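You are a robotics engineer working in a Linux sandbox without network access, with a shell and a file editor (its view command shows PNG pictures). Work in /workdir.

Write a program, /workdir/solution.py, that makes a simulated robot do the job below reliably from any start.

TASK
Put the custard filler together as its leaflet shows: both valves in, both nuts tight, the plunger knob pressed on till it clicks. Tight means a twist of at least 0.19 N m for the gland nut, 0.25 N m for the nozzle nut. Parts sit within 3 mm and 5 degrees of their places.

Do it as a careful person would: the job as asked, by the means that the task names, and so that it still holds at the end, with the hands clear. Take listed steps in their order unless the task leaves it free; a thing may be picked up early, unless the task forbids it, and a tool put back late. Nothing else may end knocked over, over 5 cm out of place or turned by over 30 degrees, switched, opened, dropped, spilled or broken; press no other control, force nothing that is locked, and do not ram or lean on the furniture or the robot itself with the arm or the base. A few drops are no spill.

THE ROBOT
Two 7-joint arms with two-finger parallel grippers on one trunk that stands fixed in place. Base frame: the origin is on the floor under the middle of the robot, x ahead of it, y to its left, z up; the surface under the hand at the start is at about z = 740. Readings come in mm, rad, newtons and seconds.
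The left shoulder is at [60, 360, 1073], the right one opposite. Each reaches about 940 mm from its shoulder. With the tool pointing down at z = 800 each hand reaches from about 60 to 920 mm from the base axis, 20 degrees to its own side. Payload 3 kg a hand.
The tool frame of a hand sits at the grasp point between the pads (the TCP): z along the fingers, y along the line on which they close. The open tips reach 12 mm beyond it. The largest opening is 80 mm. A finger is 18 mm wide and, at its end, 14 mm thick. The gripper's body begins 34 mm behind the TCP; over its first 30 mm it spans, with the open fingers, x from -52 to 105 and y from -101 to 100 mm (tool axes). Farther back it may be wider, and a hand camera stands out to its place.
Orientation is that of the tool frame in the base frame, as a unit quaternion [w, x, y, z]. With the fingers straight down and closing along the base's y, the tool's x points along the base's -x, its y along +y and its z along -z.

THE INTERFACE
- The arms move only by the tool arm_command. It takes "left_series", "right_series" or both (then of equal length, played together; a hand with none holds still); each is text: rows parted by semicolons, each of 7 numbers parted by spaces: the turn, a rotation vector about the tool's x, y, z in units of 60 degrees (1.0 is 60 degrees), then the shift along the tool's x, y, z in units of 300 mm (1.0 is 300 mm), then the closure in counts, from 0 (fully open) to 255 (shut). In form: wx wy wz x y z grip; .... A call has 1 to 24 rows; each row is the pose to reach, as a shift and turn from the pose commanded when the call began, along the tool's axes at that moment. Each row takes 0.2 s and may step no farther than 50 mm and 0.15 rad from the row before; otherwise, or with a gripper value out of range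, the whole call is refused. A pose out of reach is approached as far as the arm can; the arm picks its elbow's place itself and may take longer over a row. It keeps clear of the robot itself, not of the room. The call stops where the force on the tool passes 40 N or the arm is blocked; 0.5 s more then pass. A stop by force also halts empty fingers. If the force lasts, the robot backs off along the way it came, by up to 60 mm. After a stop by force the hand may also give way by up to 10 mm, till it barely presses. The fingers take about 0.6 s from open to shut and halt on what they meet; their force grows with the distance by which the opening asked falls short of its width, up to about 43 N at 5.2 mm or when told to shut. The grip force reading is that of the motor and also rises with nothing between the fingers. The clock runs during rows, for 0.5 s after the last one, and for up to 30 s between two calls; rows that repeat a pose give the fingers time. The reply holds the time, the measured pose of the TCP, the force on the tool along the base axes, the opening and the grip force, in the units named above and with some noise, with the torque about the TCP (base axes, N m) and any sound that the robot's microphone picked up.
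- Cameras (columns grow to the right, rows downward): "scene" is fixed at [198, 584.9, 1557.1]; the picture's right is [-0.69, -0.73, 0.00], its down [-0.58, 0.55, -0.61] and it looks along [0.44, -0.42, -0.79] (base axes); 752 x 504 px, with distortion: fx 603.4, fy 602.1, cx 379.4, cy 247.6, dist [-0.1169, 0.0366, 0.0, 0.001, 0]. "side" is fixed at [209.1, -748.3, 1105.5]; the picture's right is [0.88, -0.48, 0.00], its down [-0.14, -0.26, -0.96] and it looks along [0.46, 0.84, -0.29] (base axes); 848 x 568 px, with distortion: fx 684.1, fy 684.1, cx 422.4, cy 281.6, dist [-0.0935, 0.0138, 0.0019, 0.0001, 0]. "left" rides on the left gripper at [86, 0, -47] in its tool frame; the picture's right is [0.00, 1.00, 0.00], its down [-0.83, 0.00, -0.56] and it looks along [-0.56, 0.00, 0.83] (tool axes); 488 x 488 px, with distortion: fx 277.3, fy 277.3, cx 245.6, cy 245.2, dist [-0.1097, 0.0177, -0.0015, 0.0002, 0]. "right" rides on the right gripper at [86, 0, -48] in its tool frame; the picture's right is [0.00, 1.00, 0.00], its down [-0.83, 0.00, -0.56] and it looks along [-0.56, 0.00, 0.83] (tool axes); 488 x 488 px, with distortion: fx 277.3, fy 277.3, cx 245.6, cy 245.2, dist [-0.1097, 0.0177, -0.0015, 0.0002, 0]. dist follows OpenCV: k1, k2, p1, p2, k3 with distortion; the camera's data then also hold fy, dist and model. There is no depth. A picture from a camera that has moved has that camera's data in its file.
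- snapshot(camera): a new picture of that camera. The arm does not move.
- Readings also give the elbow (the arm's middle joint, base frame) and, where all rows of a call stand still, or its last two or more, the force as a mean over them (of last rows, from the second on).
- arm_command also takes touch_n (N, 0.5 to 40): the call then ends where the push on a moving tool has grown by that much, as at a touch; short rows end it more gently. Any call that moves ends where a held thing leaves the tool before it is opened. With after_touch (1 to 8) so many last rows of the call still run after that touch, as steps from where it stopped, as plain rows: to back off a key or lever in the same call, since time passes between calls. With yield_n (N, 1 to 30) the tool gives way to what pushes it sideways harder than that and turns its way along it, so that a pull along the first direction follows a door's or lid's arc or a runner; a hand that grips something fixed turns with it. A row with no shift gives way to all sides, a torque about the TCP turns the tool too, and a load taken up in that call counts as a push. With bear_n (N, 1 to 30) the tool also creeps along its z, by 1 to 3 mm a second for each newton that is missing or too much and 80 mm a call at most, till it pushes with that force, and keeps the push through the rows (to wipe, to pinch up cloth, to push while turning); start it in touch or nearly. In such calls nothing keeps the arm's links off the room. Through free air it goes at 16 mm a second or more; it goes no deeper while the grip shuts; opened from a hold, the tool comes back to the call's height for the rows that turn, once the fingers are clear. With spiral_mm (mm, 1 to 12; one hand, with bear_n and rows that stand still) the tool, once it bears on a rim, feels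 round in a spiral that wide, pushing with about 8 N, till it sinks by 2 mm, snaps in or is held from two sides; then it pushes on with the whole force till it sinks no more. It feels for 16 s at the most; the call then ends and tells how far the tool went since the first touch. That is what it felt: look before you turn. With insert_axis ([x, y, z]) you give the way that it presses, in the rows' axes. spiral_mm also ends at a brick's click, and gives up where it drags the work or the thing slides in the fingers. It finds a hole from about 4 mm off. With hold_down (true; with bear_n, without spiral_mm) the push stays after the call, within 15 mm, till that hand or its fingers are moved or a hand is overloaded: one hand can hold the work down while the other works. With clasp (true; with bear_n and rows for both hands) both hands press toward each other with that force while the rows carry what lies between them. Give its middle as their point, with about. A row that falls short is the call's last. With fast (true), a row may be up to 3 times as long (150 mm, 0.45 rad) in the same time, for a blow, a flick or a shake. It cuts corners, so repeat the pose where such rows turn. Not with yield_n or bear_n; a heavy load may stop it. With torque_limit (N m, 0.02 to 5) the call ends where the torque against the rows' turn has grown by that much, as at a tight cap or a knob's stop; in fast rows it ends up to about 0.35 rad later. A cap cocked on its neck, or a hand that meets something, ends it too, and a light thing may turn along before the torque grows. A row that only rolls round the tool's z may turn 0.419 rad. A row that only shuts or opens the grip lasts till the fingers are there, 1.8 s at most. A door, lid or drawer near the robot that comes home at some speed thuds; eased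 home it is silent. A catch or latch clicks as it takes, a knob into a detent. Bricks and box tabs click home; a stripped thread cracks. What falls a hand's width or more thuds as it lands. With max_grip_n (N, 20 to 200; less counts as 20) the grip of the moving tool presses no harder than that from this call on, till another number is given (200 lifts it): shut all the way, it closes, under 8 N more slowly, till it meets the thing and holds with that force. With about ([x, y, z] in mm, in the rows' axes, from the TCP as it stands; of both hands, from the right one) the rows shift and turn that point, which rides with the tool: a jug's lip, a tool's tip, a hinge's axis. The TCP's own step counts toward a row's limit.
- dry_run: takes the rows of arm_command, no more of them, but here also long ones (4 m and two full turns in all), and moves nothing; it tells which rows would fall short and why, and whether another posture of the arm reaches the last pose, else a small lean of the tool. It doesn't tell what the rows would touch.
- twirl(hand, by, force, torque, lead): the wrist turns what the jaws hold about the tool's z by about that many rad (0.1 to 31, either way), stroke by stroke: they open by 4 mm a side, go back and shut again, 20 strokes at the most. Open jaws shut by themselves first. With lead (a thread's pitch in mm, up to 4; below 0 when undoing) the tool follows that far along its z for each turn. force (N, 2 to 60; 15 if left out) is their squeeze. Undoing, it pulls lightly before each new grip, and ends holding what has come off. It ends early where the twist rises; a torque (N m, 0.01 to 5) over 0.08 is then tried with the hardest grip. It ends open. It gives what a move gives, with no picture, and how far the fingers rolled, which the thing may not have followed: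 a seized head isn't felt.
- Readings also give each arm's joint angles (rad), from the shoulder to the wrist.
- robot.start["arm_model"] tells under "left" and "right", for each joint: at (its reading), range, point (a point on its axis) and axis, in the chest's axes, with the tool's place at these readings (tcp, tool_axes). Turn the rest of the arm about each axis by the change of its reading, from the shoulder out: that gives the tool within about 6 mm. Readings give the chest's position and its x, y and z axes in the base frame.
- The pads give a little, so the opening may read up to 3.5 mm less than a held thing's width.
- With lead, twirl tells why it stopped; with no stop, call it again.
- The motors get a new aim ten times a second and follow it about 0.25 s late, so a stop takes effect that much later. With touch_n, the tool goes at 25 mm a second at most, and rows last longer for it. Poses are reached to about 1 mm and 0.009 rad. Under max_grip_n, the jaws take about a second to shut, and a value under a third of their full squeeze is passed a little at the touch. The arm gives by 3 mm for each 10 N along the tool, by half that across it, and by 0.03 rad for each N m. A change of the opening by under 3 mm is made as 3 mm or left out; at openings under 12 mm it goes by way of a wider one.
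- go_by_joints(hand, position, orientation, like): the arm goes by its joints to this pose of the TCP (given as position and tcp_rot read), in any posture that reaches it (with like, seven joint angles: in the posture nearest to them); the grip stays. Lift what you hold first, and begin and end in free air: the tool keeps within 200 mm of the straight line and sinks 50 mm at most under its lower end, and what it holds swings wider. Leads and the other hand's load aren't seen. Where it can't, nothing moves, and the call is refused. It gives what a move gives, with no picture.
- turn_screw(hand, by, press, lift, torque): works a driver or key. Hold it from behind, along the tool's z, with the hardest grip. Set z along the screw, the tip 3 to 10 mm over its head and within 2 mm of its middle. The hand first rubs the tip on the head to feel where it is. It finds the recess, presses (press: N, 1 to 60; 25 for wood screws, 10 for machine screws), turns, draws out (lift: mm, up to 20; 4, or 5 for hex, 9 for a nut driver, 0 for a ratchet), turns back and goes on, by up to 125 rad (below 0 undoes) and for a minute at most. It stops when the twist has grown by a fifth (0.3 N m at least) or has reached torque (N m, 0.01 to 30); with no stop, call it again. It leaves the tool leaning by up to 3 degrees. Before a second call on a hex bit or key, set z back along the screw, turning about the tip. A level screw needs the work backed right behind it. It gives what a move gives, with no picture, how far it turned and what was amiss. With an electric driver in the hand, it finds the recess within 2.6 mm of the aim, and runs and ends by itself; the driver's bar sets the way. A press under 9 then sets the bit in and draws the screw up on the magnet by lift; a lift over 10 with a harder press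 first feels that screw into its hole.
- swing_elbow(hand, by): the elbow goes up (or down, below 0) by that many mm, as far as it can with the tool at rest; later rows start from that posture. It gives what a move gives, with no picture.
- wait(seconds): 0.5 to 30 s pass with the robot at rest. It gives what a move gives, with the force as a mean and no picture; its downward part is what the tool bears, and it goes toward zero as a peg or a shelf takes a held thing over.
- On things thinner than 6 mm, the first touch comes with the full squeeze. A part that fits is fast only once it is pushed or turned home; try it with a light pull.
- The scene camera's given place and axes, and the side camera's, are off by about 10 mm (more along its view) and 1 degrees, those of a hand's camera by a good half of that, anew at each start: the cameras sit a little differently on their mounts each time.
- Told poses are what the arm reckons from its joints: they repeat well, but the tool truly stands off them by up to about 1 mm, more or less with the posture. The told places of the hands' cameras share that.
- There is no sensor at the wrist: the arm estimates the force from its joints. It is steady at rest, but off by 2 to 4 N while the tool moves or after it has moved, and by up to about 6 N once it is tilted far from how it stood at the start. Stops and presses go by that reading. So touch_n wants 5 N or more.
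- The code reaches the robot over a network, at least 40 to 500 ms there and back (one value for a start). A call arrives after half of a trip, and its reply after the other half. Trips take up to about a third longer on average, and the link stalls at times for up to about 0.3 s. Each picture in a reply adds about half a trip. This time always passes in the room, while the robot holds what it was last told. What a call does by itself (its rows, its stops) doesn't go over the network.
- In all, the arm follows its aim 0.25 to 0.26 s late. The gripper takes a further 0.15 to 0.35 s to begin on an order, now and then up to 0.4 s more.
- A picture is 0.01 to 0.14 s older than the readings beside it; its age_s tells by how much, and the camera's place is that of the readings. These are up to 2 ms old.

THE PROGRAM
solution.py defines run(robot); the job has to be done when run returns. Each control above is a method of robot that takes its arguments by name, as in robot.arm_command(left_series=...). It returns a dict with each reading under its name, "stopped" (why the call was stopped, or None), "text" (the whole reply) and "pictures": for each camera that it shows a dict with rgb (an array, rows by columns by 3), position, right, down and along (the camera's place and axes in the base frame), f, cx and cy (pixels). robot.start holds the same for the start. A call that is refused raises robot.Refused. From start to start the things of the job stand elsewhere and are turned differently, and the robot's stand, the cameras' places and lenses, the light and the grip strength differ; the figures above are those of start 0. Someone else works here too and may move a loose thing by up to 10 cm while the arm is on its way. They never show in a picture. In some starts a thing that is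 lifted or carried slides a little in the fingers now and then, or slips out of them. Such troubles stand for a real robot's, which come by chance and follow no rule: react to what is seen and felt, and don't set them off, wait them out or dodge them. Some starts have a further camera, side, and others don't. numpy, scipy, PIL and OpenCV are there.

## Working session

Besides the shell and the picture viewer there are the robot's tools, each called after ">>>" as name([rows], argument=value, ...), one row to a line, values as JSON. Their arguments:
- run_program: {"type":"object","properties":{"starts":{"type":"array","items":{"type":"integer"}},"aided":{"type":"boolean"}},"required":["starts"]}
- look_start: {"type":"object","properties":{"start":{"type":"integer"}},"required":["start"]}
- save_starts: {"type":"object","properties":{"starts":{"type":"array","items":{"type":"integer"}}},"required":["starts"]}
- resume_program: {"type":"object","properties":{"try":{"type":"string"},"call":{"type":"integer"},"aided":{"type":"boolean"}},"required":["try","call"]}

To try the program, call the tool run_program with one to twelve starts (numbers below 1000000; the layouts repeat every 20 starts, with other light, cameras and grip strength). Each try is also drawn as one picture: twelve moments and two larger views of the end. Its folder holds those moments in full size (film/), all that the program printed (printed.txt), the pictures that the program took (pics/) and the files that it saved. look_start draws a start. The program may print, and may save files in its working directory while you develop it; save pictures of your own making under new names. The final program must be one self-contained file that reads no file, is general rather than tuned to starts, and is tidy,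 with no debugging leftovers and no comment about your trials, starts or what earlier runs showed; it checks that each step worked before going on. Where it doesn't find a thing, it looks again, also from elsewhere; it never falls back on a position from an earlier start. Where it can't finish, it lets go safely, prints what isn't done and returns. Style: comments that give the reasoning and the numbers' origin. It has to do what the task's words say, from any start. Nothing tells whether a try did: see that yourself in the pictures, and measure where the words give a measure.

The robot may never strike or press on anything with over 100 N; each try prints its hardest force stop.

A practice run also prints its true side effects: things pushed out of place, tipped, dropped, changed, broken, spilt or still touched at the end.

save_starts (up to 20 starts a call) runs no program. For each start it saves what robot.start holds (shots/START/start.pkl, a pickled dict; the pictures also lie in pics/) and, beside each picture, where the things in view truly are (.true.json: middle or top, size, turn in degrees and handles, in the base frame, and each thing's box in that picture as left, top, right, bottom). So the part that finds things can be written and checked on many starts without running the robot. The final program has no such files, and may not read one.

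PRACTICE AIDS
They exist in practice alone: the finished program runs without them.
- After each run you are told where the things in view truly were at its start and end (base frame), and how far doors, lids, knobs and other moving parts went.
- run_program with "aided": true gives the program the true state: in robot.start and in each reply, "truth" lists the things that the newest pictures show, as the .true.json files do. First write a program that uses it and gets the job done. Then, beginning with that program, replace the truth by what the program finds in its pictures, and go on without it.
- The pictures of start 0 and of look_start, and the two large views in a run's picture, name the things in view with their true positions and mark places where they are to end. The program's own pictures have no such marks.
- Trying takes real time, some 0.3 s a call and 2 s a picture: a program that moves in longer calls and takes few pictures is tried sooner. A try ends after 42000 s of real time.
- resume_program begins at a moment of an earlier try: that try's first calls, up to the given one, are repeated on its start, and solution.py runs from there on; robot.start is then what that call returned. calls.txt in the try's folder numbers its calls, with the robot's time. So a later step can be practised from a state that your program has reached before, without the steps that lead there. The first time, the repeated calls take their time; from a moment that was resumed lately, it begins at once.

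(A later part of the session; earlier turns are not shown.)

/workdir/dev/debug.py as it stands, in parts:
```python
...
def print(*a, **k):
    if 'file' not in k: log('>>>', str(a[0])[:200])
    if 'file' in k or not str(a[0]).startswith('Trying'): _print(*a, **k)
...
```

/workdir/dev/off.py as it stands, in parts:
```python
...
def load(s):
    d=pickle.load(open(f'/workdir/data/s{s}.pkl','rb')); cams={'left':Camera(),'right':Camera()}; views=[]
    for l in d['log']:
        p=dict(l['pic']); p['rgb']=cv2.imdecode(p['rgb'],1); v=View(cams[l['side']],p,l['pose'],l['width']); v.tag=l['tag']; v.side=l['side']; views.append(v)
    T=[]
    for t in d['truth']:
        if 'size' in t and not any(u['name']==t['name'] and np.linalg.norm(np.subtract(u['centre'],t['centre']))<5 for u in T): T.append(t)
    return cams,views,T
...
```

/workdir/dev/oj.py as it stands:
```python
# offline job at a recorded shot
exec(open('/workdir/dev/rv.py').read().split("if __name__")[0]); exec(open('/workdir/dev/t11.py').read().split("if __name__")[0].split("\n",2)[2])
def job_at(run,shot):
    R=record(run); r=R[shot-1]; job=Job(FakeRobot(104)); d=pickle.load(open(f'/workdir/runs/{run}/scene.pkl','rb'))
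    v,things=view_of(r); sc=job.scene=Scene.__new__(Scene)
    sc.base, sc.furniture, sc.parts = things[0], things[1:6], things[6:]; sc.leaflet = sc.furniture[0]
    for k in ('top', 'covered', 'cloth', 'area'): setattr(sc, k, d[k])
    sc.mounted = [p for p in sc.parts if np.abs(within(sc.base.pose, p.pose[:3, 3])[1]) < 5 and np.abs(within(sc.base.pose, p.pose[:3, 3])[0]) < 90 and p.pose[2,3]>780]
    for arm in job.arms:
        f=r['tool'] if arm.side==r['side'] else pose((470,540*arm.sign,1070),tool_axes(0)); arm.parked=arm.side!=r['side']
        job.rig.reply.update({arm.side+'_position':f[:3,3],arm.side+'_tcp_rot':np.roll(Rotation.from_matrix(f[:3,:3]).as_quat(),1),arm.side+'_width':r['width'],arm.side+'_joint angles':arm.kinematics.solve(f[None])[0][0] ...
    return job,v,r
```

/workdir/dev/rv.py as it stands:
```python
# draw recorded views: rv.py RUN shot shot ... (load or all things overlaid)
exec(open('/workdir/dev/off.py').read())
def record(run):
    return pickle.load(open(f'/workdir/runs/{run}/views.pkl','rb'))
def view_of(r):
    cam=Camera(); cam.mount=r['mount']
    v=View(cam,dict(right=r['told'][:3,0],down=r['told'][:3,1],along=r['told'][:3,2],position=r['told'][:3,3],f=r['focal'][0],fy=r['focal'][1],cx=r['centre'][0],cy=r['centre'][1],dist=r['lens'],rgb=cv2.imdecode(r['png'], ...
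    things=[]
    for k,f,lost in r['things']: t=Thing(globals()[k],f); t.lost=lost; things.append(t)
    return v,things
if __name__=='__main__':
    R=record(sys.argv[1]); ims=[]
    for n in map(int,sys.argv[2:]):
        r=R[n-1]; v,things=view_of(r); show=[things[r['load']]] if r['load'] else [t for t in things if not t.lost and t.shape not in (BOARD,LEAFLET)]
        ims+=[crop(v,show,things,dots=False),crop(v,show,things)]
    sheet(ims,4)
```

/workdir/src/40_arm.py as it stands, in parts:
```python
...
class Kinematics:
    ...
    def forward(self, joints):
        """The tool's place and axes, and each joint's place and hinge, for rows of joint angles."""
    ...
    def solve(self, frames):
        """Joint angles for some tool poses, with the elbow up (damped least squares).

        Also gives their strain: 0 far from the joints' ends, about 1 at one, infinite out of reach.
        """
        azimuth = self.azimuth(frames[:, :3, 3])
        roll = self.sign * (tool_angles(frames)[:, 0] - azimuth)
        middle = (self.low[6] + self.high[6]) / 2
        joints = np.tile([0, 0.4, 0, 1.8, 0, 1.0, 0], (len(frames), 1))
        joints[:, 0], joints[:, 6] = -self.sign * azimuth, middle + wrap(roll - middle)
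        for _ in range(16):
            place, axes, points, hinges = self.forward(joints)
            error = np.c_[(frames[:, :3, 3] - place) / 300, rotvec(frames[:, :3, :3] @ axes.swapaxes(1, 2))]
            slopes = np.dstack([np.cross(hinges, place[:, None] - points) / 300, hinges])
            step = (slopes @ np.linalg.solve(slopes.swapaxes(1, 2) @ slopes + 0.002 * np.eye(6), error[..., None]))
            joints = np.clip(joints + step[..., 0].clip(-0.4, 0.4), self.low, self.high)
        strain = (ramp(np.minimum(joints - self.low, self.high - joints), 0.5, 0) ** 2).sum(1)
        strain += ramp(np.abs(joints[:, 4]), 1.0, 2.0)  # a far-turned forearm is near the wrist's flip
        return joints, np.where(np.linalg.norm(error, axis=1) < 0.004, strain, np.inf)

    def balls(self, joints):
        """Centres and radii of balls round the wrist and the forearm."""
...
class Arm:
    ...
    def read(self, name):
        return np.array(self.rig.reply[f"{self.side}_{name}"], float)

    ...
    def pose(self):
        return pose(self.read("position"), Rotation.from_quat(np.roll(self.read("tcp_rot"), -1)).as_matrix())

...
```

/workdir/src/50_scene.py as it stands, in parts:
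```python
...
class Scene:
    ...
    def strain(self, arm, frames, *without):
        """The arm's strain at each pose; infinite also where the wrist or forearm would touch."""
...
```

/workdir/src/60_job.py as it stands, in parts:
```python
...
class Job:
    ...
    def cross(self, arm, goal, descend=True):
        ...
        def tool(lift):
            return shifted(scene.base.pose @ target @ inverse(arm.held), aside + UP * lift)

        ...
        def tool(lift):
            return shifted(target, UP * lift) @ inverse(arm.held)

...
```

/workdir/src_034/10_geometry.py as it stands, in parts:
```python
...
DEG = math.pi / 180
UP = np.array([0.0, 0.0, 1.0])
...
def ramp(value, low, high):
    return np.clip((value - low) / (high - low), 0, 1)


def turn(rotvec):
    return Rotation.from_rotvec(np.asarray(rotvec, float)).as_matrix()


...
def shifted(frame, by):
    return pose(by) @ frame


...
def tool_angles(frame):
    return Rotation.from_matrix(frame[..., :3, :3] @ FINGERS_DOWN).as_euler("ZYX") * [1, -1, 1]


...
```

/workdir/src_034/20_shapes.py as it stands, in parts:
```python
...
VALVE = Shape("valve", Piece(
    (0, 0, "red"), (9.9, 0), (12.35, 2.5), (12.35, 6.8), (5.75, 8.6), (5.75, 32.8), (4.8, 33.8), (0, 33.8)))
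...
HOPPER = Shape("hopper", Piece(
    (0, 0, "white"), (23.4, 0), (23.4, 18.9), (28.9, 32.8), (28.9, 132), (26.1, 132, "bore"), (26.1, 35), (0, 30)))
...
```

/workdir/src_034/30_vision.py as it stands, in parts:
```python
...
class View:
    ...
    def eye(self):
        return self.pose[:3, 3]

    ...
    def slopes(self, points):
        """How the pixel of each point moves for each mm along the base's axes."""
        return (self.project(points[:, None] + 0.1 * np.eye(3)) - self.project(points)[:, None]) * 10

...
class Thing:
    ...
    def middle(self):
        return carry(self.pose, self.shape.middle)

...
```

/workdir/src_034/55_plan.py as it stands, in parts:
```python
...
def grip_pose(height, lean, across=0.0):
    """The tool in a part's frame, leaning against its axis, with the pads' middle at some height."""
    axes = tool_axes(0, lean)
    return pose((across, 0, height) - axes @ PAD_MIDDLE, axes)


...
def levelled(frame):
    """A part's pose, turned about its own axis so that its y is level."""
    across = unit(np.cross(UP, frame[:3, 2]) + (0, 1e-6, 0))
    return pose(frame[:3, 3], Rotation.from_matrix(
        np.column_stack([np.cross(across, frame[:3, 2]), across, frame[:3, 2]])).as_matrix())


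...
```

```bash
cd /workdir && python brief.py 035; grep -v '^ *[0-9.]* *follow\|load #' runs/035_start514/log.txt | cut -c1-220 | head -60; grep -h POSTURE runs/035_*/log.txt | cut -c1-200 | head -30
```

```text
== 035_start501 2923.2 end cpu 211
hunt:val0.54 hunt:val0.68 hunt:noz0.57 J hunt:noz0.55 | valve l0 s-2.5 p1.1 | valve r30 s-0.8d3 p1.3 | nozzle r30 s1.1 | nozzle nut r-40 s0.7 !!call 1153 right row 3: the force on the tool passed its limi T1047 T1055 | plunger l-105 DOWN FIND(plunger) | plunger l-74 [1993.8 fingers did not get hold of plunger.] FIND(plunger) | plunger l-66 DOWN FIND(plunger) | plunger l10 s-0.6 | gland nut l0 s-0.4 T1088 T1089 | collar r10 s0.1 | knob r10 [2542.0 knob is not where it was.] FIND(knob) | knob r10 s1.5 p1.2 | hopper l0 J [2711.7 hopper slipped out of fingers.] FIND(hopper) | hopper l0 s0.6 | lid l0 s0.9 [2923.2 The custard filler is put together.]
== 035_start502 1844.8 end cpu 121
| valve l0 s-0.1 p0.7 | valve l-105 DOWN FIND(valve) | valve l58 s-0.1d9 !!call 244 left row 2: the force on the tool passed its limit  p0.5 | nozzle r0 s0.3 | nozzle nut r-40 [597.1 nozzle nut is not where it was.] FIND(nozzle) | nozzle nut r-40 s0.3 T1109 T1113 | plunger r0 s-0.2 | gland nut l0 J s0.2 T1076 T1079 | collar r-74 J s0.3d3 | knob r0 s0.9 p-0.0 | hopper l0 J s0.7 e | lid l0 s0.6 e [1844.8 The custard filler is put together.]
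== 035_start509 2777.9 end cpu 171
J J hunt:noz0.53 hunt:noz0.52 | valve l0 s0.2 p-0.1 e | valve l20 s0.4d3 !!call 235 left row 9: the force on the tool passed its limit  p0.2 | nozzle r40 s0.8 e | nozzle nut r-40 s1.4 T1052 T1054 | plunger l-105 DOWN slid#57 FIND(plunger) | plunger l-74 s-0.5 | gland nut l0 s-0.1 T1088 T1089 | collar l10 s0.1 | knob r20 J s1.0 p0.1 | hopper l0 s1.2 e | lid l0 s0.7 [2777.9 The custard filler is put together.]
== 035_start514  674.0 end cpu 144
J hunt:val0.56 hunt:val0.74 hunt:noz0.57 J hunt:noz0.57 | valve r0 s-0.3 p0.7 [383.2 no grasp takes valve to its place.] FIND(valve) [425.0 no grasp takes valve to its place.] FIND(valve) [453.6 no grasp takes valve to its place.] FIND(valve) [484.8 no grasp takes valve to its place.] FIND(valve) [515.0 no grasp takes valve to its place.] FIND(valve) [538.1 no grasp takes valve to its place.] FIND(valve) [563.9 no grasp takes valve to its place.] FIND(valve) [594.2 no grasp takes valve to its place.] FIND(valve) [628.9 no grasp takes valve to its place.] FIND(valve) [659.9 Giving up: no grasp takes valve to its place.] [674.0 Not done: valve, nozzle, nozzle nut, plunger, gland nut, collar, knob,]
== 035_start517 1458.4 end cpu 101
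| valve r0 s-2.7 p-0.5 e | valve r0 s-0.6 p-0.7 | nozzle r0 s0.8 | nozzle nut r-40 s1.5 T1085 T1090 | plunger r0 s0.0 | gland nut l0 s-0.1 T1080 T1080 e | collar r0 [1083.4 collar is not where it was.] FIND(collar) | collar r0 s0.3 e | knob r0 s1.2 p-0.6 | hopper l0 s1.1 | lid r0 J s0.8 e [1458.4 The custard filler is put together.]
== 035_start519 1658.3 end cpu 134
hunt:noz0.56 hunt:noz0.6 | valve r0 s-0.3 p-0.5 e | valve r0 s-0.2 p-0.6 | nozzle r0 s0.4 | nozzle nut r-40 s0.7 T1085 T1088 | plunger l0 J s1.5 e | gland nut r0 s0.4 T1088 T1091 e | collar r0 J s-0.1 e | knob r0 s0.1 p-0.4 | hopper l0 J s1.0 | lid l0 s0.7 [1658.3 The custard filler is put together.]
 102.9    POSTURE go_by_joints right   from [ 0.3 -0.4 -0.7  2.4 -0.3  1.1 -0.2] to [-0.4 -0.3 -0.   2.4 -0.   1.  -0.4] moved [-1.7  0.8  0. ]
 130.3    hunt valve [911.3 538.3 749.6] 0.56
 194.1    hunt valve [912.  538.9 749.4] 0.74
 194.1    hunt nozzle [ 824.9 -159.7  789.5] 0.57
 230.2    POSTURE go_by_joints left   from [ 0.1 -0.3 -0.4  2.4 -0.2  1.1 -0.3] to [-0.4 -0.3 -0.   2.4 -0.   1.  -0.4] moved [ 0.6  1.7 -0.7]
 254.3    hunt nozzle [ 824.9 -159.8  789.3] 0.57
 254.3 stock cpu 105 base 0.81 lid 0.61 knob 0.79 nozzle nut 0.86 collar 0.87 valve 0.81 valve 0.74 hopper 0.77 gland nut 0.78 plunger 0.66 nozzle 0.57
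 254.3 PICK valve call 140 right lean 0 cost 4.4 at [ 716.7 -203.8  766.6] tilt 0 tool [10.7 -0.  -0. ] grip [ 0.   0.  37.6]
 300.4   gripped width 10.8 force 32.0
 300.4 INSERT  call 151
 326.8   bear 2.5:5/2 2.5:9/5 2.5:12/4 2.5:15/6 2.7:18/5 2.7:3/3
 326.8    short -0.3 drop 0 aside 0
 326.8   let go: foot [-81.8  -1.4  48. ] F [ 2.4 -2.2  3.3]
 330.7 PRESS valve call 169
 359.5   bear 4.1:7/2 4.2:11/2 4.3:16/4 4.7:20/5 4.7:26/6 4.8:28/6 4.7:29/7 4.2:0/2
 359.5    pressed 0.7 []
 361.9 INSPECT  call 187
 383.2    seated valve [0.  0.1 0.3] tilt 0.1 match 0.50 [32, 30, 31]
 383.2 >>> Trying again: no grasp takes the valve to its place.
 383.2 FIND_AGAIN valve call 202
 425.0    guess [912.2 538.9 749.3] 0.76
 425.0   found [912.2 538.9 749.3] tilt 104 err [-0.8 -0.1 -0.7] tilt 104.0/104
 425.0 >>> Trying again: no grasp takes the valve to its place.
 425.0 FIND_AGAIN valve call 227
 453.6    guess [912.1 538.7 749.5] 0.76
 453.6   found [912.1 538.7 749.5] tilt 104 err [-0.9 -0.3 -0.5] tilt 104.0/104
 453.6 >>> Trying again: no grasp takes the valve to its place.
 453.6 FIND_AGAIN valve call 246
 484.8    guess [912.  538.9 750.1] 0.76
 484.8   found [912.  538.9 750.1] tilt 104 err [-1.  -0.1  0.1] tilt 104.0/104
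 484.8 >>> Trying again: no grasp takes the valve to its place.
 484.8 FIND_AGAIN valve call 265
 515.0    guess [912.2 539.1 749.6] 0.74
 515.0   found [912.2 539.1 749.6] tilt 104 err [-0.8  0.1 -0.4] tilt 104.0/104
 515.0 >>> Trying again: no grasp takes the valve to its place.
 515.0 FIND_AGAIN valve call 282
 538.1    guess [912.3 538.7 749.2] 0.74
 538.1   found [912.3 538.7 749.2] tilt 104 err [-0.7 -0.3 -0.8] tilt 104.0/104
 538.1 >>> Trying again: no grasp takes the valve to its place.
 538.1 FIND_AGAIN valve call 295
 563.9    guess [912.2 538.9 749.7] 0.76
 563.9   found [912.2 538.9 749.7] tilt 104 err [-0.8 -0.1 -0.3] tilt 104.0/104
 563.9 >>> Trying again: no grasp takes the valve to its place.
 563.9 FIND_AGAIN valve call 310
 594.2    guess [912.2 538.7 749.8] 0.77
 594.2   found [912.2 538.7 749.8] tilt 104 err [-0.8 -0.3 -0.2] tilt 104.0/104
 594.2 >>> Trying again: no grasp takes the valve to its place.
 594.2 FIND_AGAIN valve call 327
 628.9    guess [912.4 539.1 749.7] 0.75
 628.9   found [912.4 539.1 749.7] tilt 104 err [-0.6  0.1 -0.3] tilt 104.0/104
 628.9 >>> Trying again: no grasp takes the valve to its place.
 628.9 FIND_AGAIN valve call 348
 659.9    guess [912.  538.9 749.5] 0.77
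 659.9   found [912.  538.9 749.5] tilt 104 err [-1.  -0.1 -0.5] tilt 104.0/104
 659.9 >>> Giving up: no grasp takes the valve to its place.
 674.0 >>> Not done: valve, nozzle, nozzle nut, plunger, gland nut, collar, knob, hopper, lid.
 674.0 end cpu 144
 206.4    POSTURE go_by_joints left   from [ 0.5 -0.4 -0.8  2.4 -0.4  1.1 -0.1] to [-0.4 -0.3 -0.   2.4 -0.   1.  -0.4] moved [-0.9 -1.4 -0.1]
2686.9    POSTURE go_by_joints right   from [ 0.1 -0.3 -0.5  2.4 -0.2  1.1 -0.3] to [-0.4 -0.3 -0.   2.4 -0.   1.  -0.4] moved [ 2.3 -0.5 -2. ]
1140.5    POSTURE go_by_joints right   from [-0.8 -0.3  0.4  2.4  0.2  1.  -0.5] to [-0.4 -0.3 -0.   2.4 -0.   1.  -0.4] moved [0.6 0.6 2.3]
1423.8    POSTURE go_by_joints left   from [-1.2 -0.4  0.8  2.4  0.3  1.1 -0.7] to [-0.4 -0.3 -0.   2.4 -0.   1.  -0.4] moved [ 1.9  0.3 -1.6]
1638.2    POSTURE go_by_joints right   from [-1.1 -0.4  0.7  2.4  0.3  1.1 -0.6] to [-0.4 -0.3 -0.   2.4 -0.   1.  -0.4] moved [-1.5  0.7  2.1]
1719.3    POSTURE swing_elbow left 40  from [-0.   0.8  1.   1.4 -0.7  1.3 -2.9] to [ 0.4  0.6  0.4  1.5 -0.3  1.1 -3.1] moved [-0.1 -0.4  0.7]
1830.5    POSTURE swing_elbow left 33  from [-0.1  0.6  1.1  1.6 -0.6  1.3 -2.9] to [ 0.3  0.4  0.6  1.6 -0.2  1.2 -3. ] moved [-0.2 -0.3  0.4]
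  36.1    POSTURE go_by_joints left   from [ 0.1 -0.3 -0.5  2.4 -0.2  1.1 -0.3] to [-0.4 -0.3 -0.   2.4 -0.   1.  -0.4] moved [0.4 0.2 0.3]
 109.9    POSTURE go_by_joints right   from [ 0.4 -0.4 -0.7  2.4 -0.3  1.1 -0.2] to [-0.4 -0.3 -0.   2.4 -0.   1.  -0.4] moved [-1.2  1.1  0.6]
 351.4    POSTURE swing_elbow left 38  from [-0.2  1.   0.9  1.2 -0.7  1.4 -3. ] to [ 0.1  0.8  0.4  1.2 -0.3  1.2 -3.1] moved [-0.2 -0.8  0.2]
 558.1    POSTURE swing_elbow right 43  from [ 0.   1.3  1.1  0.9 -1.1  1.  -2.8] to [ 0.3  1.   0.4  0.9 -0.5  0.8 -3. ] moved [ 0.4 -0.4  0.5]
2467.0    POSTURE go_by_joints left   from [ 0.3 -0.4 -0.6  2.4 -0.2  1.1 -0.2] to [-0.4 -0.3 -0.   2.4 -0.   1.  -0.4] moved [-0.9 -0.2  0.2]
2663.5    POSTURE swing_elbow left 30  from [-0.2  0.8  0.8  1.4 -0.6  1.3 -3. ] to [ 0.1  0.7  0.4  1.4 -0.3  1.2 -3.1] moved [-0.1  0.   0.1]
 102.9    POSTURE go_by_joints right   from [ 0.3 -0.4 -0.7  2.4 -0.3  1.1 -0.2] to [-0.4 -0.3 -0.   2.4 -0.   1.  -0.4] moved [-1.7  0.8  0. ]
 230.2    POSTURE go_by_joints left   from [ 0.1 -0.3 -0.4  2.4 -0.2  1.1 -0.3] to [-0.4 -0.3 -0.   2.4 -0.   1.  -0.4] moved [ 0.6  1.7 -0.7]
 255.5    POSTURE swing_elbow right 46  from [-0.1  0.9  1.   1.4 -0.8  1.  -2.9] to [ 0.3  0.7  0.4  1.5 -0.3  0.9 -3.2] moved [-0.2  1.   0.5]
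1051.2    POSTURE swing_elbow left 34  from [ 0.1  1.   0.9  1.2 -0.7  1.4 -3.1] to [ 0.3  0.8  0.4  1.2 -0.3  1.3 -3.2] moved [-0.5 -0.2 -0.2]
1166.8    POSTURE swing_elbow right 47  from [-0.1  0.9  1.   1.3 -0.8  1.4 -2.8] to [ 0.2  0.7  0.4  1.3 -0.3  1.2 -3. ] moved [-0.1  0.8 -0.2]
1357.8    POSTURE go_by_joints left   from [-1.1 -0.4  0.6  2.4  0.2  1.1 -0.6] to [-0.4 -0.3 -0.   2.4 -0.   1.  -0.4] moved [ 1.4  0.4 -1.1]
1427.0    POSTURE swing_elbow right 50  from [-0.2  0.8  1.1  1.5 -0.8  1.1 -2.9] to [ 0.2  0.5  0.5  1.5 -0.2  1.  -3.2] moved [-0.1  0.4  0. ]
 316.2    POSTURE swing_elbow right 39  from [ 0.1  0.9  0.9  1.2 -0.7  1.3 -2.9] to [ 0.4  0.7  0.4  1.3 -0.3  1.2 -3.1] moved [-0.1  0.1  0.3]
 859.8    POSTURE go_by_joints right   from [-0.9 -0.3  0.5  2.4  0.2  1.1 -0.6] to [-0.4 -0.3 -0.   2.4 -0.   1.  -0.4] moved [3.  0.4 1.5]
 945.7    POSTURE swing_elbow left 34  from [-0.1  0.7  0.9  1.6 -0.6  1.2 -2.9] to [ 0.3  0.6  0.4  1.6 -0.3  1.1 -3.1] moved [ 0.2 -0.1 -0.4]
1245.8    POSTURE swing_elbow left 47  from [-0.4  0.7  1.1  1.8 -0.7  1.1 -1.1] to [ 0.1  0.4  0.6  1.8 -0.2  0.9 -1.4] moved [ 0.  -0.4 -0.2]
1276.2    POSTURE go_by_joints left   from [-1.  -0.4  0.5  2.4  0.2  1.1 -0.6] to [-0.4 -0.3 -0.   2.4 -0.   1.  -0.4] moved [ 0.8 -0.4 -0.1]
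1355.9    POSTURE swing_elbow right 44  from [-0.3  0.7  1.1  1.7 -0.7  1.2 -2.9] to [ 0.1  0.5  0.6  1.7 -0.3  1.1 -3.1] moved [-0.2 -0.3  0.2]
1471.5    POSTURE go_by_joints right   from [-0.9 -0.3  0.4  2.4  0.1  1.1 -0.5] to [-0.4 -0.3 -0.   2.4 -0.   1.  -0.4] moved [ 0.4  1.2 -2.2]
```

```bash
cd /workdir && export OPENBLAS_NUM_THREADS=1 && cat dev/t30.py dev/t31.py; ls runs/035_start514/pics | wc -l; python dev/rv.py 035_start514 36 37 38 39
```

```text
exec(open('/workdir/dev/oj.py').read())
job,v,r=job_at('033_start414',37); sc=job.scene
part=max((p for p in sc.parts if p.shape is VALVE),key=lambda p:p.middle[1]); part.lost=False
print(part.middle,part.axis,[(p.shape.name,p.middle.round()) for p in sc.parts if np.linalg.norm(p.middle-part.middle)<260], 'ground',sc.ground(part.middle), 'low',carry(part.pose,VALVE.hull)[:,2].min())
def table(tag):
    print(tag); arm=job.arms[0]; site=Site(sc,arm,part,part.pose)
    for zone in GRIPS[VALVE]:
        for lean in sorted(LEANS):
            ways=grasps(VALVE,zone,lean); st=site.strains([grip_pose((zone[0]+zone[1])/2,lean)])[0]
            if not np.isfinite(st).any(): continue
            res=[]
            for w in ways:
                fr=site.frames[np.isfinite(st)]@w.pose; g=sc.gaps(fr,hand_boxes(w.width+9,1),site.obstacles)
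                res.append((round(float(g.max()),1),site.open_above(fr[g.argmax()],hand_boxes(w.width+9,1))))
            fr=site.frames[st.argmin()]@grip_pose(10,lean)
            print(' ',zone,round(lean/DEG),(tool_angles(fr)/DEG).round(),'strain %.1f'%st.min(),len(ways),max(res) if res else None)
table('as is')
h=[p for p in sc.parts if p.shape is HOPPER][0]
with sc.supposing(h,shifted(h.pose,-UP*500)): table('no hopper'); print(job.in_reach(part))
exec(open('/workdir/dev/oj.py').read())
job,v,r=job_at('033_start414',37); sc=job.scene
part=max((p for p in sc.parts if p.shape is VALVE),key=lambda p:p.middle[1]); part.lost=False
h=[p for p in sc.parts if p.shape is HOPPER][0]; h.pose=shifted(h.pose,-UP*500)
arm=job.arms[0]; site=Site(sc,arm,part,part.pose); zone=GRIPS[VALVE][1]; lean=-150*DEG
st=site.strains([grip_pose(5,lean)])[0]
print('cloth near',(np.linalg.norm(sc.cloth[:,:2]-part.middle[:2],axis=1)<150).sum(), 'leaflet',sc.leaflet.pose[:3,3], sc.leaflet.pose[:3,0])
for w in grasps(VALVE,zone,lean)[:77]:
    fr=site.frames[np.isfinite(st)]@w.pose; B=hand_boxes(w.width+9,1); g=sc.gaps(fr,B,site.obstacles); f=fr[g.argmax()]
    if g.max()>1:
        way=np.array([shifted(f,UP*k) for k in (0,8,16,28,44,64)])
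        print(round(w.cost,1),g.round(1),f[:3,3],'own',box_gaps(way,B,carry(part.pose,VALVE.cloud)).round(1),'others',box_gaps(way,B,site.obstacles).round(1))
for t in sc.things(part): print(t.shape.name,box_gaps(way,B,carry(t.pose,t.shape.cloud)).round(1)) if box_gaps(way,B,carry(t.pose,t.shape.cloud)).min()<30 else 0
126
```

View /workdir/pics/a.png

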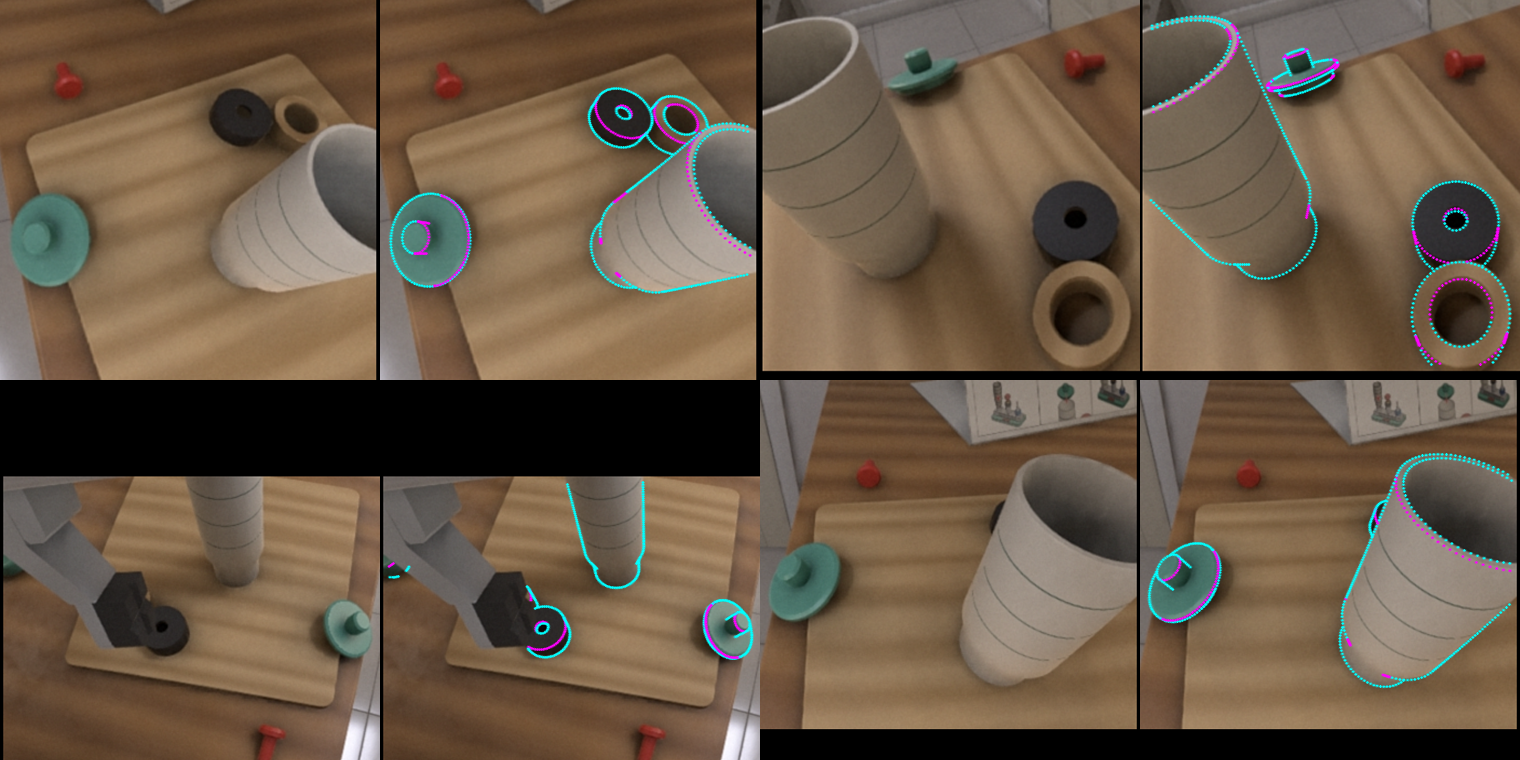

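```bash
cd /workdir && export OPENBLAS_NUM_THREADS=1 && sed -i "s/job_at('033_start414',37)/job_at('035_start514',40)/" dev/t30.py dev/t31.py && python dev/t30.py; python dev/t31.py | head -30
```

```text
[912.14 538.73 749.46] [ 0.97 -0.04 -0.24] [('lid', array([781., 589., 762.])), ('valve', array([912., 539., 749.])), ('hopper', array([737., 458., 816.])), ('gland nut', array([830., 410., 758.]))] ground 740.0 low 739.9471492786138
as is
no hopper
  (9, 33, 11.5) 150 [-2. 46. -0.] strain 1.7 0 None
  (2, 7.5, 24.7) -135 [155. -25. -32.] strain 1.7 76 (-1.6, np.True_)
  (2, 7.5, 24.7) 135 [-2. 31. -0.] strain 1.1 76 (-8.4, np.False_)
  (2, 7.5, 24.7) 150 [-2. 46. -0.] strain 0.9 77 (-38.4, np.False_)
  (2, 7.5, 24.7) 162 [-2. 58. -0.] strain 1.8 81 (-60.0, np.False_)
False
cloth near 0 leaflet [1034.88  211.61  742.65] [ 0.3  -0.95  0.  ]Traceback (most recent call last):
  File "/workdir/dev/t31.py", line 9, in <module>
    fr=site.frames[np.isfinite(st)]@w.pose; B=hand_boxes(w.width+9,1); g=sc.gaps(fr,B,site.obstacles); f=fr[g.argmax()]
                                                                                                            ~~~~~~~~^^
ValueError: attempt to get argmax of an empty sequence
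```

```bash
cd /workdir && export OPENBLAS_NUM_THREADS=1 && cat > dev/t35.py <<'EOF'
exec(open('/workdir/dev/oj.py').read())
job,v,r=job_at('035_start514',40); sc=job.scene
part=max((p for p in sc.parts if p.shape is VALVE),key=lambda p:p.middle[1]); part.lost=False
h=[p for p in sc.parts if p.shape is HOPPER][0]; h.pose=shifted(h.pose,-UP*500)
arm=job.arms[0]; K=arm.kinematics
print(K.points, K.tool[:3,3], K.low, K.high)
f0=levelled(part.pose)
for lean in (120,126,130,135,140,145,150,-120,-126,-130,-135,-140,-145,-150):
  for spin in (0,180):
    f=f0@pose(axes=turn(UP*spin*DEG))@grip_pose(5,lean*DEG)
    if f[2,2]>-.25: continue
    fr=np.array([f,shifted(f,UP*100)]); j,s=K.solve(fr); p,ax,pts,_=K.forward(j)
    print(lean,spin,(tool_angles(f)/DEG).round(),j[0],s,'miss',np.linalg.norm(p-fr[:,:3,3],axis=1),'scene',sc.strain(arm,fr,part))
EOF
python dev/t35.py
```

```text
[[  60.   360.  1073. ]
 [  60.   360.  1073. ]
 [  47.2  363.9 1388.7]
 [ 123.5  332.7 1392.2]
 [ 476.6  189.1 1297.3]
 [ 476.6  189.1 1297.3]
 [ 558.1  156.  1190.3]] [ 558.2  156.1 1090.3] [-2.74 -1.61 -2.74  0.8  -2.74 -0.46 -3.53] [2.74 1.61 2.74 2.92 2.74 3.   1.96]
120 0 [-2. 16. -0.] [-0.23  1.52  0.04  0.8   0.05  0.9  -0.3 ] [inf inf] miss [209.66  73.15] scene [inf inf]
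126 0 [-2. 22. -0.] [-0.25  1.42  0.06  0.8   0.08  0.67 -0.34] [ inf 0.72] miss [70.16  0.  ] scene [ inf 0.72]
130 0 [-2. 26. -0.] [-0.25  1.39  0.07  0.8   0.11  0.55 -0.38] [ inf 0.38] miss [19.58  0.  ] scene [ inf 0.38]
135 0 [-2. 31. -0.] [-0.27  1.35  0.1   0.88  0.15  0.39 -0.44] [0.93 0.17] miss [0. 0.] scene [0.93 0.17]
140 0 [-2. 36. -0.] [-0.3   1.34  0.16  0.96  0.2   0.26 -0.52] [0.68 0.07] miss [0. 0.] scene [0.68 0.07]
145 0 [-2. 41. -0.] [-0.33  1.34  0.23  1.    0.24  0.13 -0.63] [0.58 0.03] miss [0. 0.] scene [0.58 0.03]
150 0 [-2. 46. -0.] [-0.38  1.37  0.34  1.02  0.28  0.02 -0.76] [0.59 0.01] miss [0. 0.] scene [0.59 0.01]
-120 180 [178. -16.   0.] [-0.23  1.52  0.04  0.8   0.05  0.9  -3.44] [inf inf] miss [210.66  74.03] scene [inf inf]
-126 180 [178. -22.   0.] [-0.25  1.42  0.06  0.8   0.08  0.67 -3.48] [ inf 1.54] miss [70.99  0.  ] scene [ inf 1.54]
-130 180 [178. -26.   0.] [-0.25  1.39  0.07  0.8   0.11  0.55 -3.52] [ inf 1.31] miss [20.63  0.  ] scene [ inf 1.31]
-135 180 [178. -31.   0.] [-0.31  1.36  0.16  0.89  0.05  0.39 -3.53] [inf inf] miss [0. 0.] scene [inf inf]
-140 180 [178. -36.   0.] [-0.37  1.35  0.26  0.96 -0.04  0.25 -3.53] [inf inf] miss [0. 0.] scene [inf inf]
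-145 180 [178. -41.   0.] [-0.42  1.37  0.35  1.01 -0.12  0.13 -3.53] [inf inf] miss [0. 0.] scene [inf inf]
-150 180 [178. -46.   0.] [-0.48  1.41  0.43  1.02 -0.21  0.02 -3.53] [1.66 1.01] miss [0. 0.] scene [ inf 1.01]
```

```bash
cd /workdir && export OPENBLAS_NUM_THREADS=1 && python - <<'EOF'
def sub(path, old, new, count=1):
    s=open(path).read(); assert s.count(old)>=1, (path, old); open(path,'w').write(s.replace(old,new,count))
A='src/40_arm.py'
sub(A,'''            slopes = np.dstack([np.cross(hinges, place[:, None] - points) / 300, hinges])
            step = (slopes @ np.linalg.solve(slopes.swapaxes(1, 2) @ slopes + 0.002 * np.eye(6), error[..., None]))
            joints = np.clip(joints + step[..., 0].clip(-0.4, 0.4), self.low, self.high)
        strain = (ramp(np.minimum(joints - self.low, self.high - joints), 0.5, 0) ** 2).sum(1)
''','''            slopes = np.dstack([np.cross(hinges, place[:, None] - points) / 300, hinges])
            willing = slopes.copy()
            willing[np.isin(joints[:, 6], (self.low[6], self.high[6])), 6] *= 0.05  # at its end, others take over
            step = willing @ np.linalg.solve(slopes.swapaxes(1, 2) @ willing + 0.002 * np.eye(6), error[..., None])
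            joints = np.clip(joints + step[..., 0].clip(-0.4, 0.4), self.low, self.high)
        room = np.minimum(joints - self.low, self.high - joints)
        strain = (ramp(room, 0.5, 0) ** 2 + 2 * (room == 0)).sum(1)
''')
EOF
python dev/t35.py | tail -7; python dev/t30.py; cat dev/t26.py; python - <<'EOF'
import pickle,glob,numpy as np
for d in sorted(glob.glob('/workdir/runs/03[35]_*/joints.pkl')):
    J=np.array([r[2] for r in pickle.load(open(d,'rb'))]); print(d.split('/')[-2],J.min(0),J.max(0))
EOF
```

```text
-120 180 [178. -16.   0.] [-0.23  1.52  0.04  0.8   0.05  0.9  -3.44] [inf inf] miss [210.66  74.03] scene [inf inf]
-126 180 [178. -22.   0.] [-0.25  1.42  0.06  0.8   0.08  0.67 -3.48] [ inf 1.54] miss [70.99  0.  ] scene [ inf 1.54]
-130 180 [178. -26.   0.] [-0.25  1.39  0.07  0.8   0.11  0.55 -3.52] [ inf 1.31] miss [20.64  0.  ] scene [ inf 1.31]
-135 180 [178. -31.   0.] [-0.31  1.36  0.17  0.89  0.03  0.39 -3.53] [3.93 3.17] miss [0. 0.] scene [3.93 3.17]
-140 180 [178. -36.   0.] [-0.37  1.35  0.27  0.96 -0.05  0.25 -3.53] [3.7  3.07] miss [0. 0.] scene [3.7  3.07]
-145 180 [178. -41.   0.] [-0.43  1.37  0.35  1.01 -0.13  0.13 -3.53] [3.62 3.03] miss [0. 0.] scene [3.62 3.03]
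-150 180 [178. -46.   0.] [-0.48  1.41  0.43  1.02 -0.22  0.02 -3.53] [3.66 3.01] miss [0. 0.] scene [ inf 3.01]
[912.14 538.73 749.46] [ 0.97 -0.04 -0.24] [('lid', array([781., 589., 762.])), ('valve', array([912., 539., 749.])), ('hopper', array([737., 458., 816.])), ('gland nut', array([830., 410., 758.]))] ground 740.0 low 739.9471492786138
as is
no hopper
  (9, 33, 11.5) -150 [-164.  -44.   20.] strain 5.6 0 None
  (9, 33, 11.5) 150 [-2. 46. -0.] strain 1.7 0 None
  (2, 7.5, 24.7) -150 [-164.  -44.   20.] strain 4.6 77 (-2.0, np.True_)
  (2, 7.5, 24.7) -135 [155. -25. -32.] strain 1.7 76 (6.0, np.True_)
  (2, 7.5, 24.7) 135 [-2. 31. -0.] strain 1.1 76 (-8.4, np.False_)
  (2, 7.5, 24.7) 150 [-2. 46. -0.] strain 0.9 77 (-38.4, np.False_)
  (2, 7.5, 24.7) 162 [-2. 58. -0.] strain 1.8 81 (-60.0, np.False_)
True
# fallen parts: can the planner get them home?
exec(open('/workdir/dev/t11.py').read().split("if __name__")[0])
import signal
def h(*a): raise TimeoutError
signal.signal(signal.SIGALRM,h)
CASES=[(0,104),(2,102),(3,0),(3,90),(3,180),(4,95),(5,90),(5,180),(6,90),(7,62),(7,180),(8,90),(8,180),(9,139),(9,180)]
def trial(s,i,tilt,rng):
    job=job_of(s); sc=job.scene
    for k,step in enumerate(STEPS):
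        side=job.seat(step,0)[1,3]-sc.base.pose[1,3]
        part=max((p for p in sc.parts if p.shape is step.shape and p not in sc.mounted),key=lambda p:side*p.middle[1])
        if k==i: break
        part.pose=job.seat(step,step.home); sc.mounted.append(part)
    tree=cKDTree(np.vstack([carry(t.pose,t.shape.cloud) for t in sc.things(part) if t.shape is not BOARD]))
    home=part.middle
    while True:
        t=rng.random()**2; place=home*(1-t)+t*sc.base.middle+rng.normal(0,50,3); place[2]=0
        axes=turn(UP*rng.uniform(0,6.3))@turn([0,tilt*DEG,0]); f=pose(place-axes@part.shape.middle,axes)
        pts=carry(f,part.shape.cloud); g=sc.ground(pts)
        if np.ptp(g): continue
        f=shifted(f,UP*(g[0]-pts[:,2].min())); cell=tuple(((place[:2]-PLAN[0,0,:2])/CELL).astype(int))
        if tree.query(carry(f,part.shape.cloud))[0].min()>2 and sc.top[cell] and np.abs(within(sc.base.pose,place)[:2]/(122,58)).max()>1: break
    part.pose=f; w=''; t0=time.process_time()
    signal.alarm(70)
    try:
        for _ in range(4):
            taken,plan,rest=job.plan(part,step); w+=('A' if taken is not part else 'v' if rest is not None else '')+f'{plan.grasp.lean/DEG:.0f} '
            if rest is None: break
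            taken.pose=rest
            if taken.shape in TIPPING and abs(taken.tilt/DEG-TIPPING[taken.shape][0])<1:
                to=0 if taken.shape is LID else 62*DEG; m=taken.middle; ax=turn(unit(np.cross(UP,taken.axis))*(to-taken.tilt))@rest[:3,:3]
                f=pose(m-ax@taken.shape.middle,ax); taken.pose=shifted(f,UP*(sc.ground(m)-carry(f,taken.shape.hull)[:,2].min()))
    except (Trouble,TimeoutError): w+=f'FAIL s{s} at {place[:2].round()} axis {axes[:,2].round(1)} reach {job.in_reach(part)}'
    signal.alarm(0)
    return w+'(%.0fs)'%(time.process_time()-t0)
if __name__=='__main__':
    rng=np.random.default_rng(int(sys.argv[1])); n=int(sys.argv[2])
    for i,tilt in [CASES[int(k)] for k in sys.argv[3:]] or CASES:
        print(STEPS[i].shape.name,tilt,' | '.join(trial(rng.integers(100,120),i,tilt,rng) for _ in range(n)),flush=True)
033_start402 [-2.499 -0.864 -0.421  0.956 -1.134  0.22  -3.21 ] [0.592 1.463 2.492 2.649 0.871 1.595 1.918]
033_start414 [-0.445 -0.494 -0.897  0.798 -0.599  0.49  -2.993] [0.836 1.122 0.405 2.4   0.887 1.667 1.758]
035_start501 [-0.648 -0.44  -0.831  0.792 -1.269  0.136 -3.307] [0.768 1.236 0.785 2.592 1.014 1.93  1.714]
035_start502 [-1.239 -0.51  -0.387  1.178 -1.644  0.171 -3.321] [1.035 1.044 1.176 2.717 1.227 1.841 1.67 ]
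035_start509 [-0.571 -0.407 -0.749  0.798 -1.367  0.171 -3.154] [0.922 1.342 1.082 2.429 1.515 1.665 1.831]
035_start514 [-0.834 -0.374 -0.675  0.798 -0.789  0.454 -3.025] [0.796 1.134 0.805 2.396 0.45  1.475 1.374]
035_start517 [-1.052 -0.368 -0.332  0.834 -0.803  0.202 -3.288] [0.88  1.002 1.127 2.623 1.361 1.836 1.719]
035_start519 [-0.993 -0.536 -0.415  1.185 -0.834  0.099 -3.245] [1.112 1.096 1.114 2.793 1.145 1.567 1.728]
```

```bash
cd /workdir && awk '/PICK plunger/{f=1} f' runs/035_start501/log.txt | head -42 | cut -c1-200; grep -A12 'PICK hopper' runs/035_start501/log.txt | head -24 | cut -c1-200
```

```text
1862.3 PICK plunger call 1182 left lean -105 cost 5.5 at [870.8 232.4 749.6] tilt 95 tool [177.5 -10.    0. ] grip [ 7.9  0.  14.9]
1885.6   follow #58 plunger moved [-0.1  0.   0. ] share 1.00 match 0.71 err [-0.3  0.4 -0.4] tilt 95.0/95
1899.3   follow #59 plunger moved [-0.  -0.1  0.2] share 1.00 match 0.68 err [-0.3  0.4 -0.3] tilt 95.0/95
1907.3   gripped width 25.0 force 32.9
1907.3 SET_DOWN  call 1201
1914.5   load #60 moved [ 0.6 -0.3  0.1] turn 0.2 match 0.66 err [ 0.3  0.8 -0.4] tilt 94.6/94
1930.7   bear 1.4:2/1 1.4:-0/1
1930.7   let go: foot [-145.  -172.    14.3] F [-0.6 -0.1 -0.2]
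1936.2 FIND_AGAIN plunger call 1214
1954.5    guess [576.6 -43.3 753.4] 0.65
1954.5   found [576.6 -43.3 753.4] tilt 89 err [1.6 0.7 3.4] tilt 89.3/95
1954.5 PICK plunger call 1227 left lean -74 cost 4.5 at [576.6 -43.3 753.4] tilt 89 tool [-91.4  15.3   0. ] grip [ 7.9  0.  87.8]
1974.5   follow #64 plunger moved [-1.3  0.   0. ] share 1.00 match 0.61 err [0.3 0.8 3.4] tilt 89.3/95
1983.4   follow #65 plunger moved [ 0.2 -0.3  0.6] share 1.00 match 0.58 err [0.5 0.4 3.9] tilt 89.3/95
1993.8 >>> Trying again: the fingers did not get hold of the plunger.
1993.8 FIND_AGAIN plunger call 1240
2014.7    guess [596.2 -43.3 748.9] 0.7
2014.7   found [596.2 -43.3 748.9] tilt 95 err [ 0.2  0.7 -1.1] tilt 95.0/95
2014.7 PICK plunger call 1255 left lean -66 cost 6.3 at [596.2 -43.3 748.9] tilt 95 tool [-80.8  29.   -0. ] grip [ 7.8  0.  39.7]
2036.1   follow #69 plunger moved [ 0.1 -0.2  0.1] share 0.71 match 0.65 err [ 0.3  0.5 -1. ] tilt 95.0/95
2045.4   follow #70 plunger moved [-0.   0.   0.2] share 1.00 match 0.58 err [ 0.3  0.6 -0.8] tilt 95.0/95
2053.2   gripped width 11.3 force 33.2
2053.2 SET_DOWN  call 1266
2061.2   load #71 moved [-0.2 -0.  -0.4] turn 0.0 match 0.48 err [-0.   0.1 -0.2] tilt 0.2/0
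2075.8   bear 1.6:4/2 2.3:-0/3
2075.8   let go: foot [-206.3   16.1    0.9] F [ 1.5  2.2 -0.2]
2080.6 FIND_AGAIN plunger call 1279
2100.4    guess [572.3 104.  789.2] 0.63
2100.4   found [572.3 104.  789.2] tilt 0 err [ 0.3 -0.  -0.8] tilt 0.0/0
2100.4 PICK plunger call 1292 left lean 10 cost 1.5 at [572.3 104.  789.2] tilt 0 tool [-29.3  10.   -0. ] grip [-0.3  0.  93.7]
2121.9   follow #75 plunger moved [0.1 0.  0. ] share 1.00 match 0.70 err [ 0.4  0.  -0.8] tilt 0.0/0
2127.2   follow #76 plunger moved [0.  0.1 0. ] share 1.00 match 0.64 err [ 0.4  0.1 -0.8] tilt 0.0/0
2135.1   gripped width 11.3 force 32.9
2135.1 INSERT  call 1305
2140.3   follow #77 base moved [-0.7  1.1  0. ] share 0.66 match 0.58 err [-0.   1.1  0.1] tilt 0.1/0
2140.3   load #77 moved [ 0.2  0.5 -0. ] turn 0.1 match 0.64 err [-0.1  0.7 -1. ] tilt 0.1/0
2143.4   follow #78 base moved [-0.1  0.1 -0. ] share 0.61 match 0.56 err [-0.1  1.2  0.1] tilt 0.1/0
2143.4   load #78 moved [ 0.1  0.  -0.1] turn 0.1 match 0.64 err [ 0.6  0.6 -0.6] tilt 0.1/0
2166.7   bear 41.6:-1/1 11.6:-2/2 2.4:1/2 2.4:6/3 2.4:7/3 2.4:9/4 2.4:-1/1
2166.7    short -0.6 drop 0 aside 0
2166.7   let go: foot [ 1.  -0.  47.7] F [-0.8 -1.  -0.7]
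2170.5 INSPECT  call 1324
2678.9 PICK hopper call 1597 left lean 0 cost 1.1 at [738.6 343.2 815.4] tilt 0 tool [ 1.8 -0.   0. ] grip [  0.    0.  125.7]
2686.9    POSTURE go_by_joints right   from [ 0.1 -0.3 -0.5  2.4 -0.2  1.1 -0.3] to [-0.4 -0.3 -0.   2.4 -0.   1.  -0.4] moved [ 2.3 -0.5 -2. ]
2693.4   follow #112 hopper moved [ 0. -0. -0.] share 1.00 match 0.76 err [-0.4  1.1 -0.6] tilt 0.0/0
2701.7   follow #113 hopper moved [-0.3  0.  -0.2] share 1.00 match 0.66 err [-0.7  1.2 -0.8] tilt 0.0/0
2709.7   gripped width 57.7 force 33.0
2709.7 INSERT  call 1614
2709.7    call 1616 left row 4: the held thing left the tool  [737.8 343.  951.1] F [-0.4  2.1 -0.8] w 5.9
2711.7 >>> Trying again: the hopper slipped out of the fingers.
2711.7 FIND_AGAIN hopper call 1616
2732.5    guess [739.2 343.6 815.4] 0.77
2732.5   found [739.2 343.6 815.4] tilt 0 err [ 0.2  0.6 -0.6] tilt 0.0/0
2732.5 PICK hopper call 1631 left lean 0 cost 1.1 at [739.2 343.6 815.4] tilt 0 tool [ 1.1 -0.   0. ] grip [  0.    0.  125.7]
2752.2   follow #117 hopper moved [-0.1  0.1 -0.1] share 1.00 match 0.75 err [ 0.1  0.7 -0.7] tilt 0.0/0
2755.6   follow #118 hopper moved [ 0.   0.1 -0.1] share 1.00 match 0.66 err [ 0.1  0.8 -0.8] tilt 0.0/0
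2764.1   gripped width 57.7 force 33.0
2764.1 INSERT  call 1646
2770.0   follow #119 base moved [-0.5  0.9  0. ] share 0.27 match 0.45 err [-0.2  1.  -0.1] tilt 0.0/0
2770.0   load #119 moved [-0.1  0.4 -0.1] turn 0.0 match 0.62 err [ 0.1  0.4 -1.1] tilt 0.5/1
2776.8   follow #120 base moved [0. 0. 0.] share 0.20 match 0.37 err [-0.2  1.  -0.1] tilt 0.0/0
2776.8   load #120 moved [ 0.  -0.2 -0.2] turn 0.0 match 0.63 err [ 0.1  0.3 -0.3] tilt 0.2/0
2794.6   bear 9.4:-2/1 3.6:4/3 3.6:9/4 3.5:12/4 3.6:15/6 3.6:-0/1
2794.6    short 0.6 drop 0 aside 0
2794.6   let go: foot [-82.    0.5  50.3] F [-0.6  0.8 -0.3]
2798.2 INSPECT  call 1665
```

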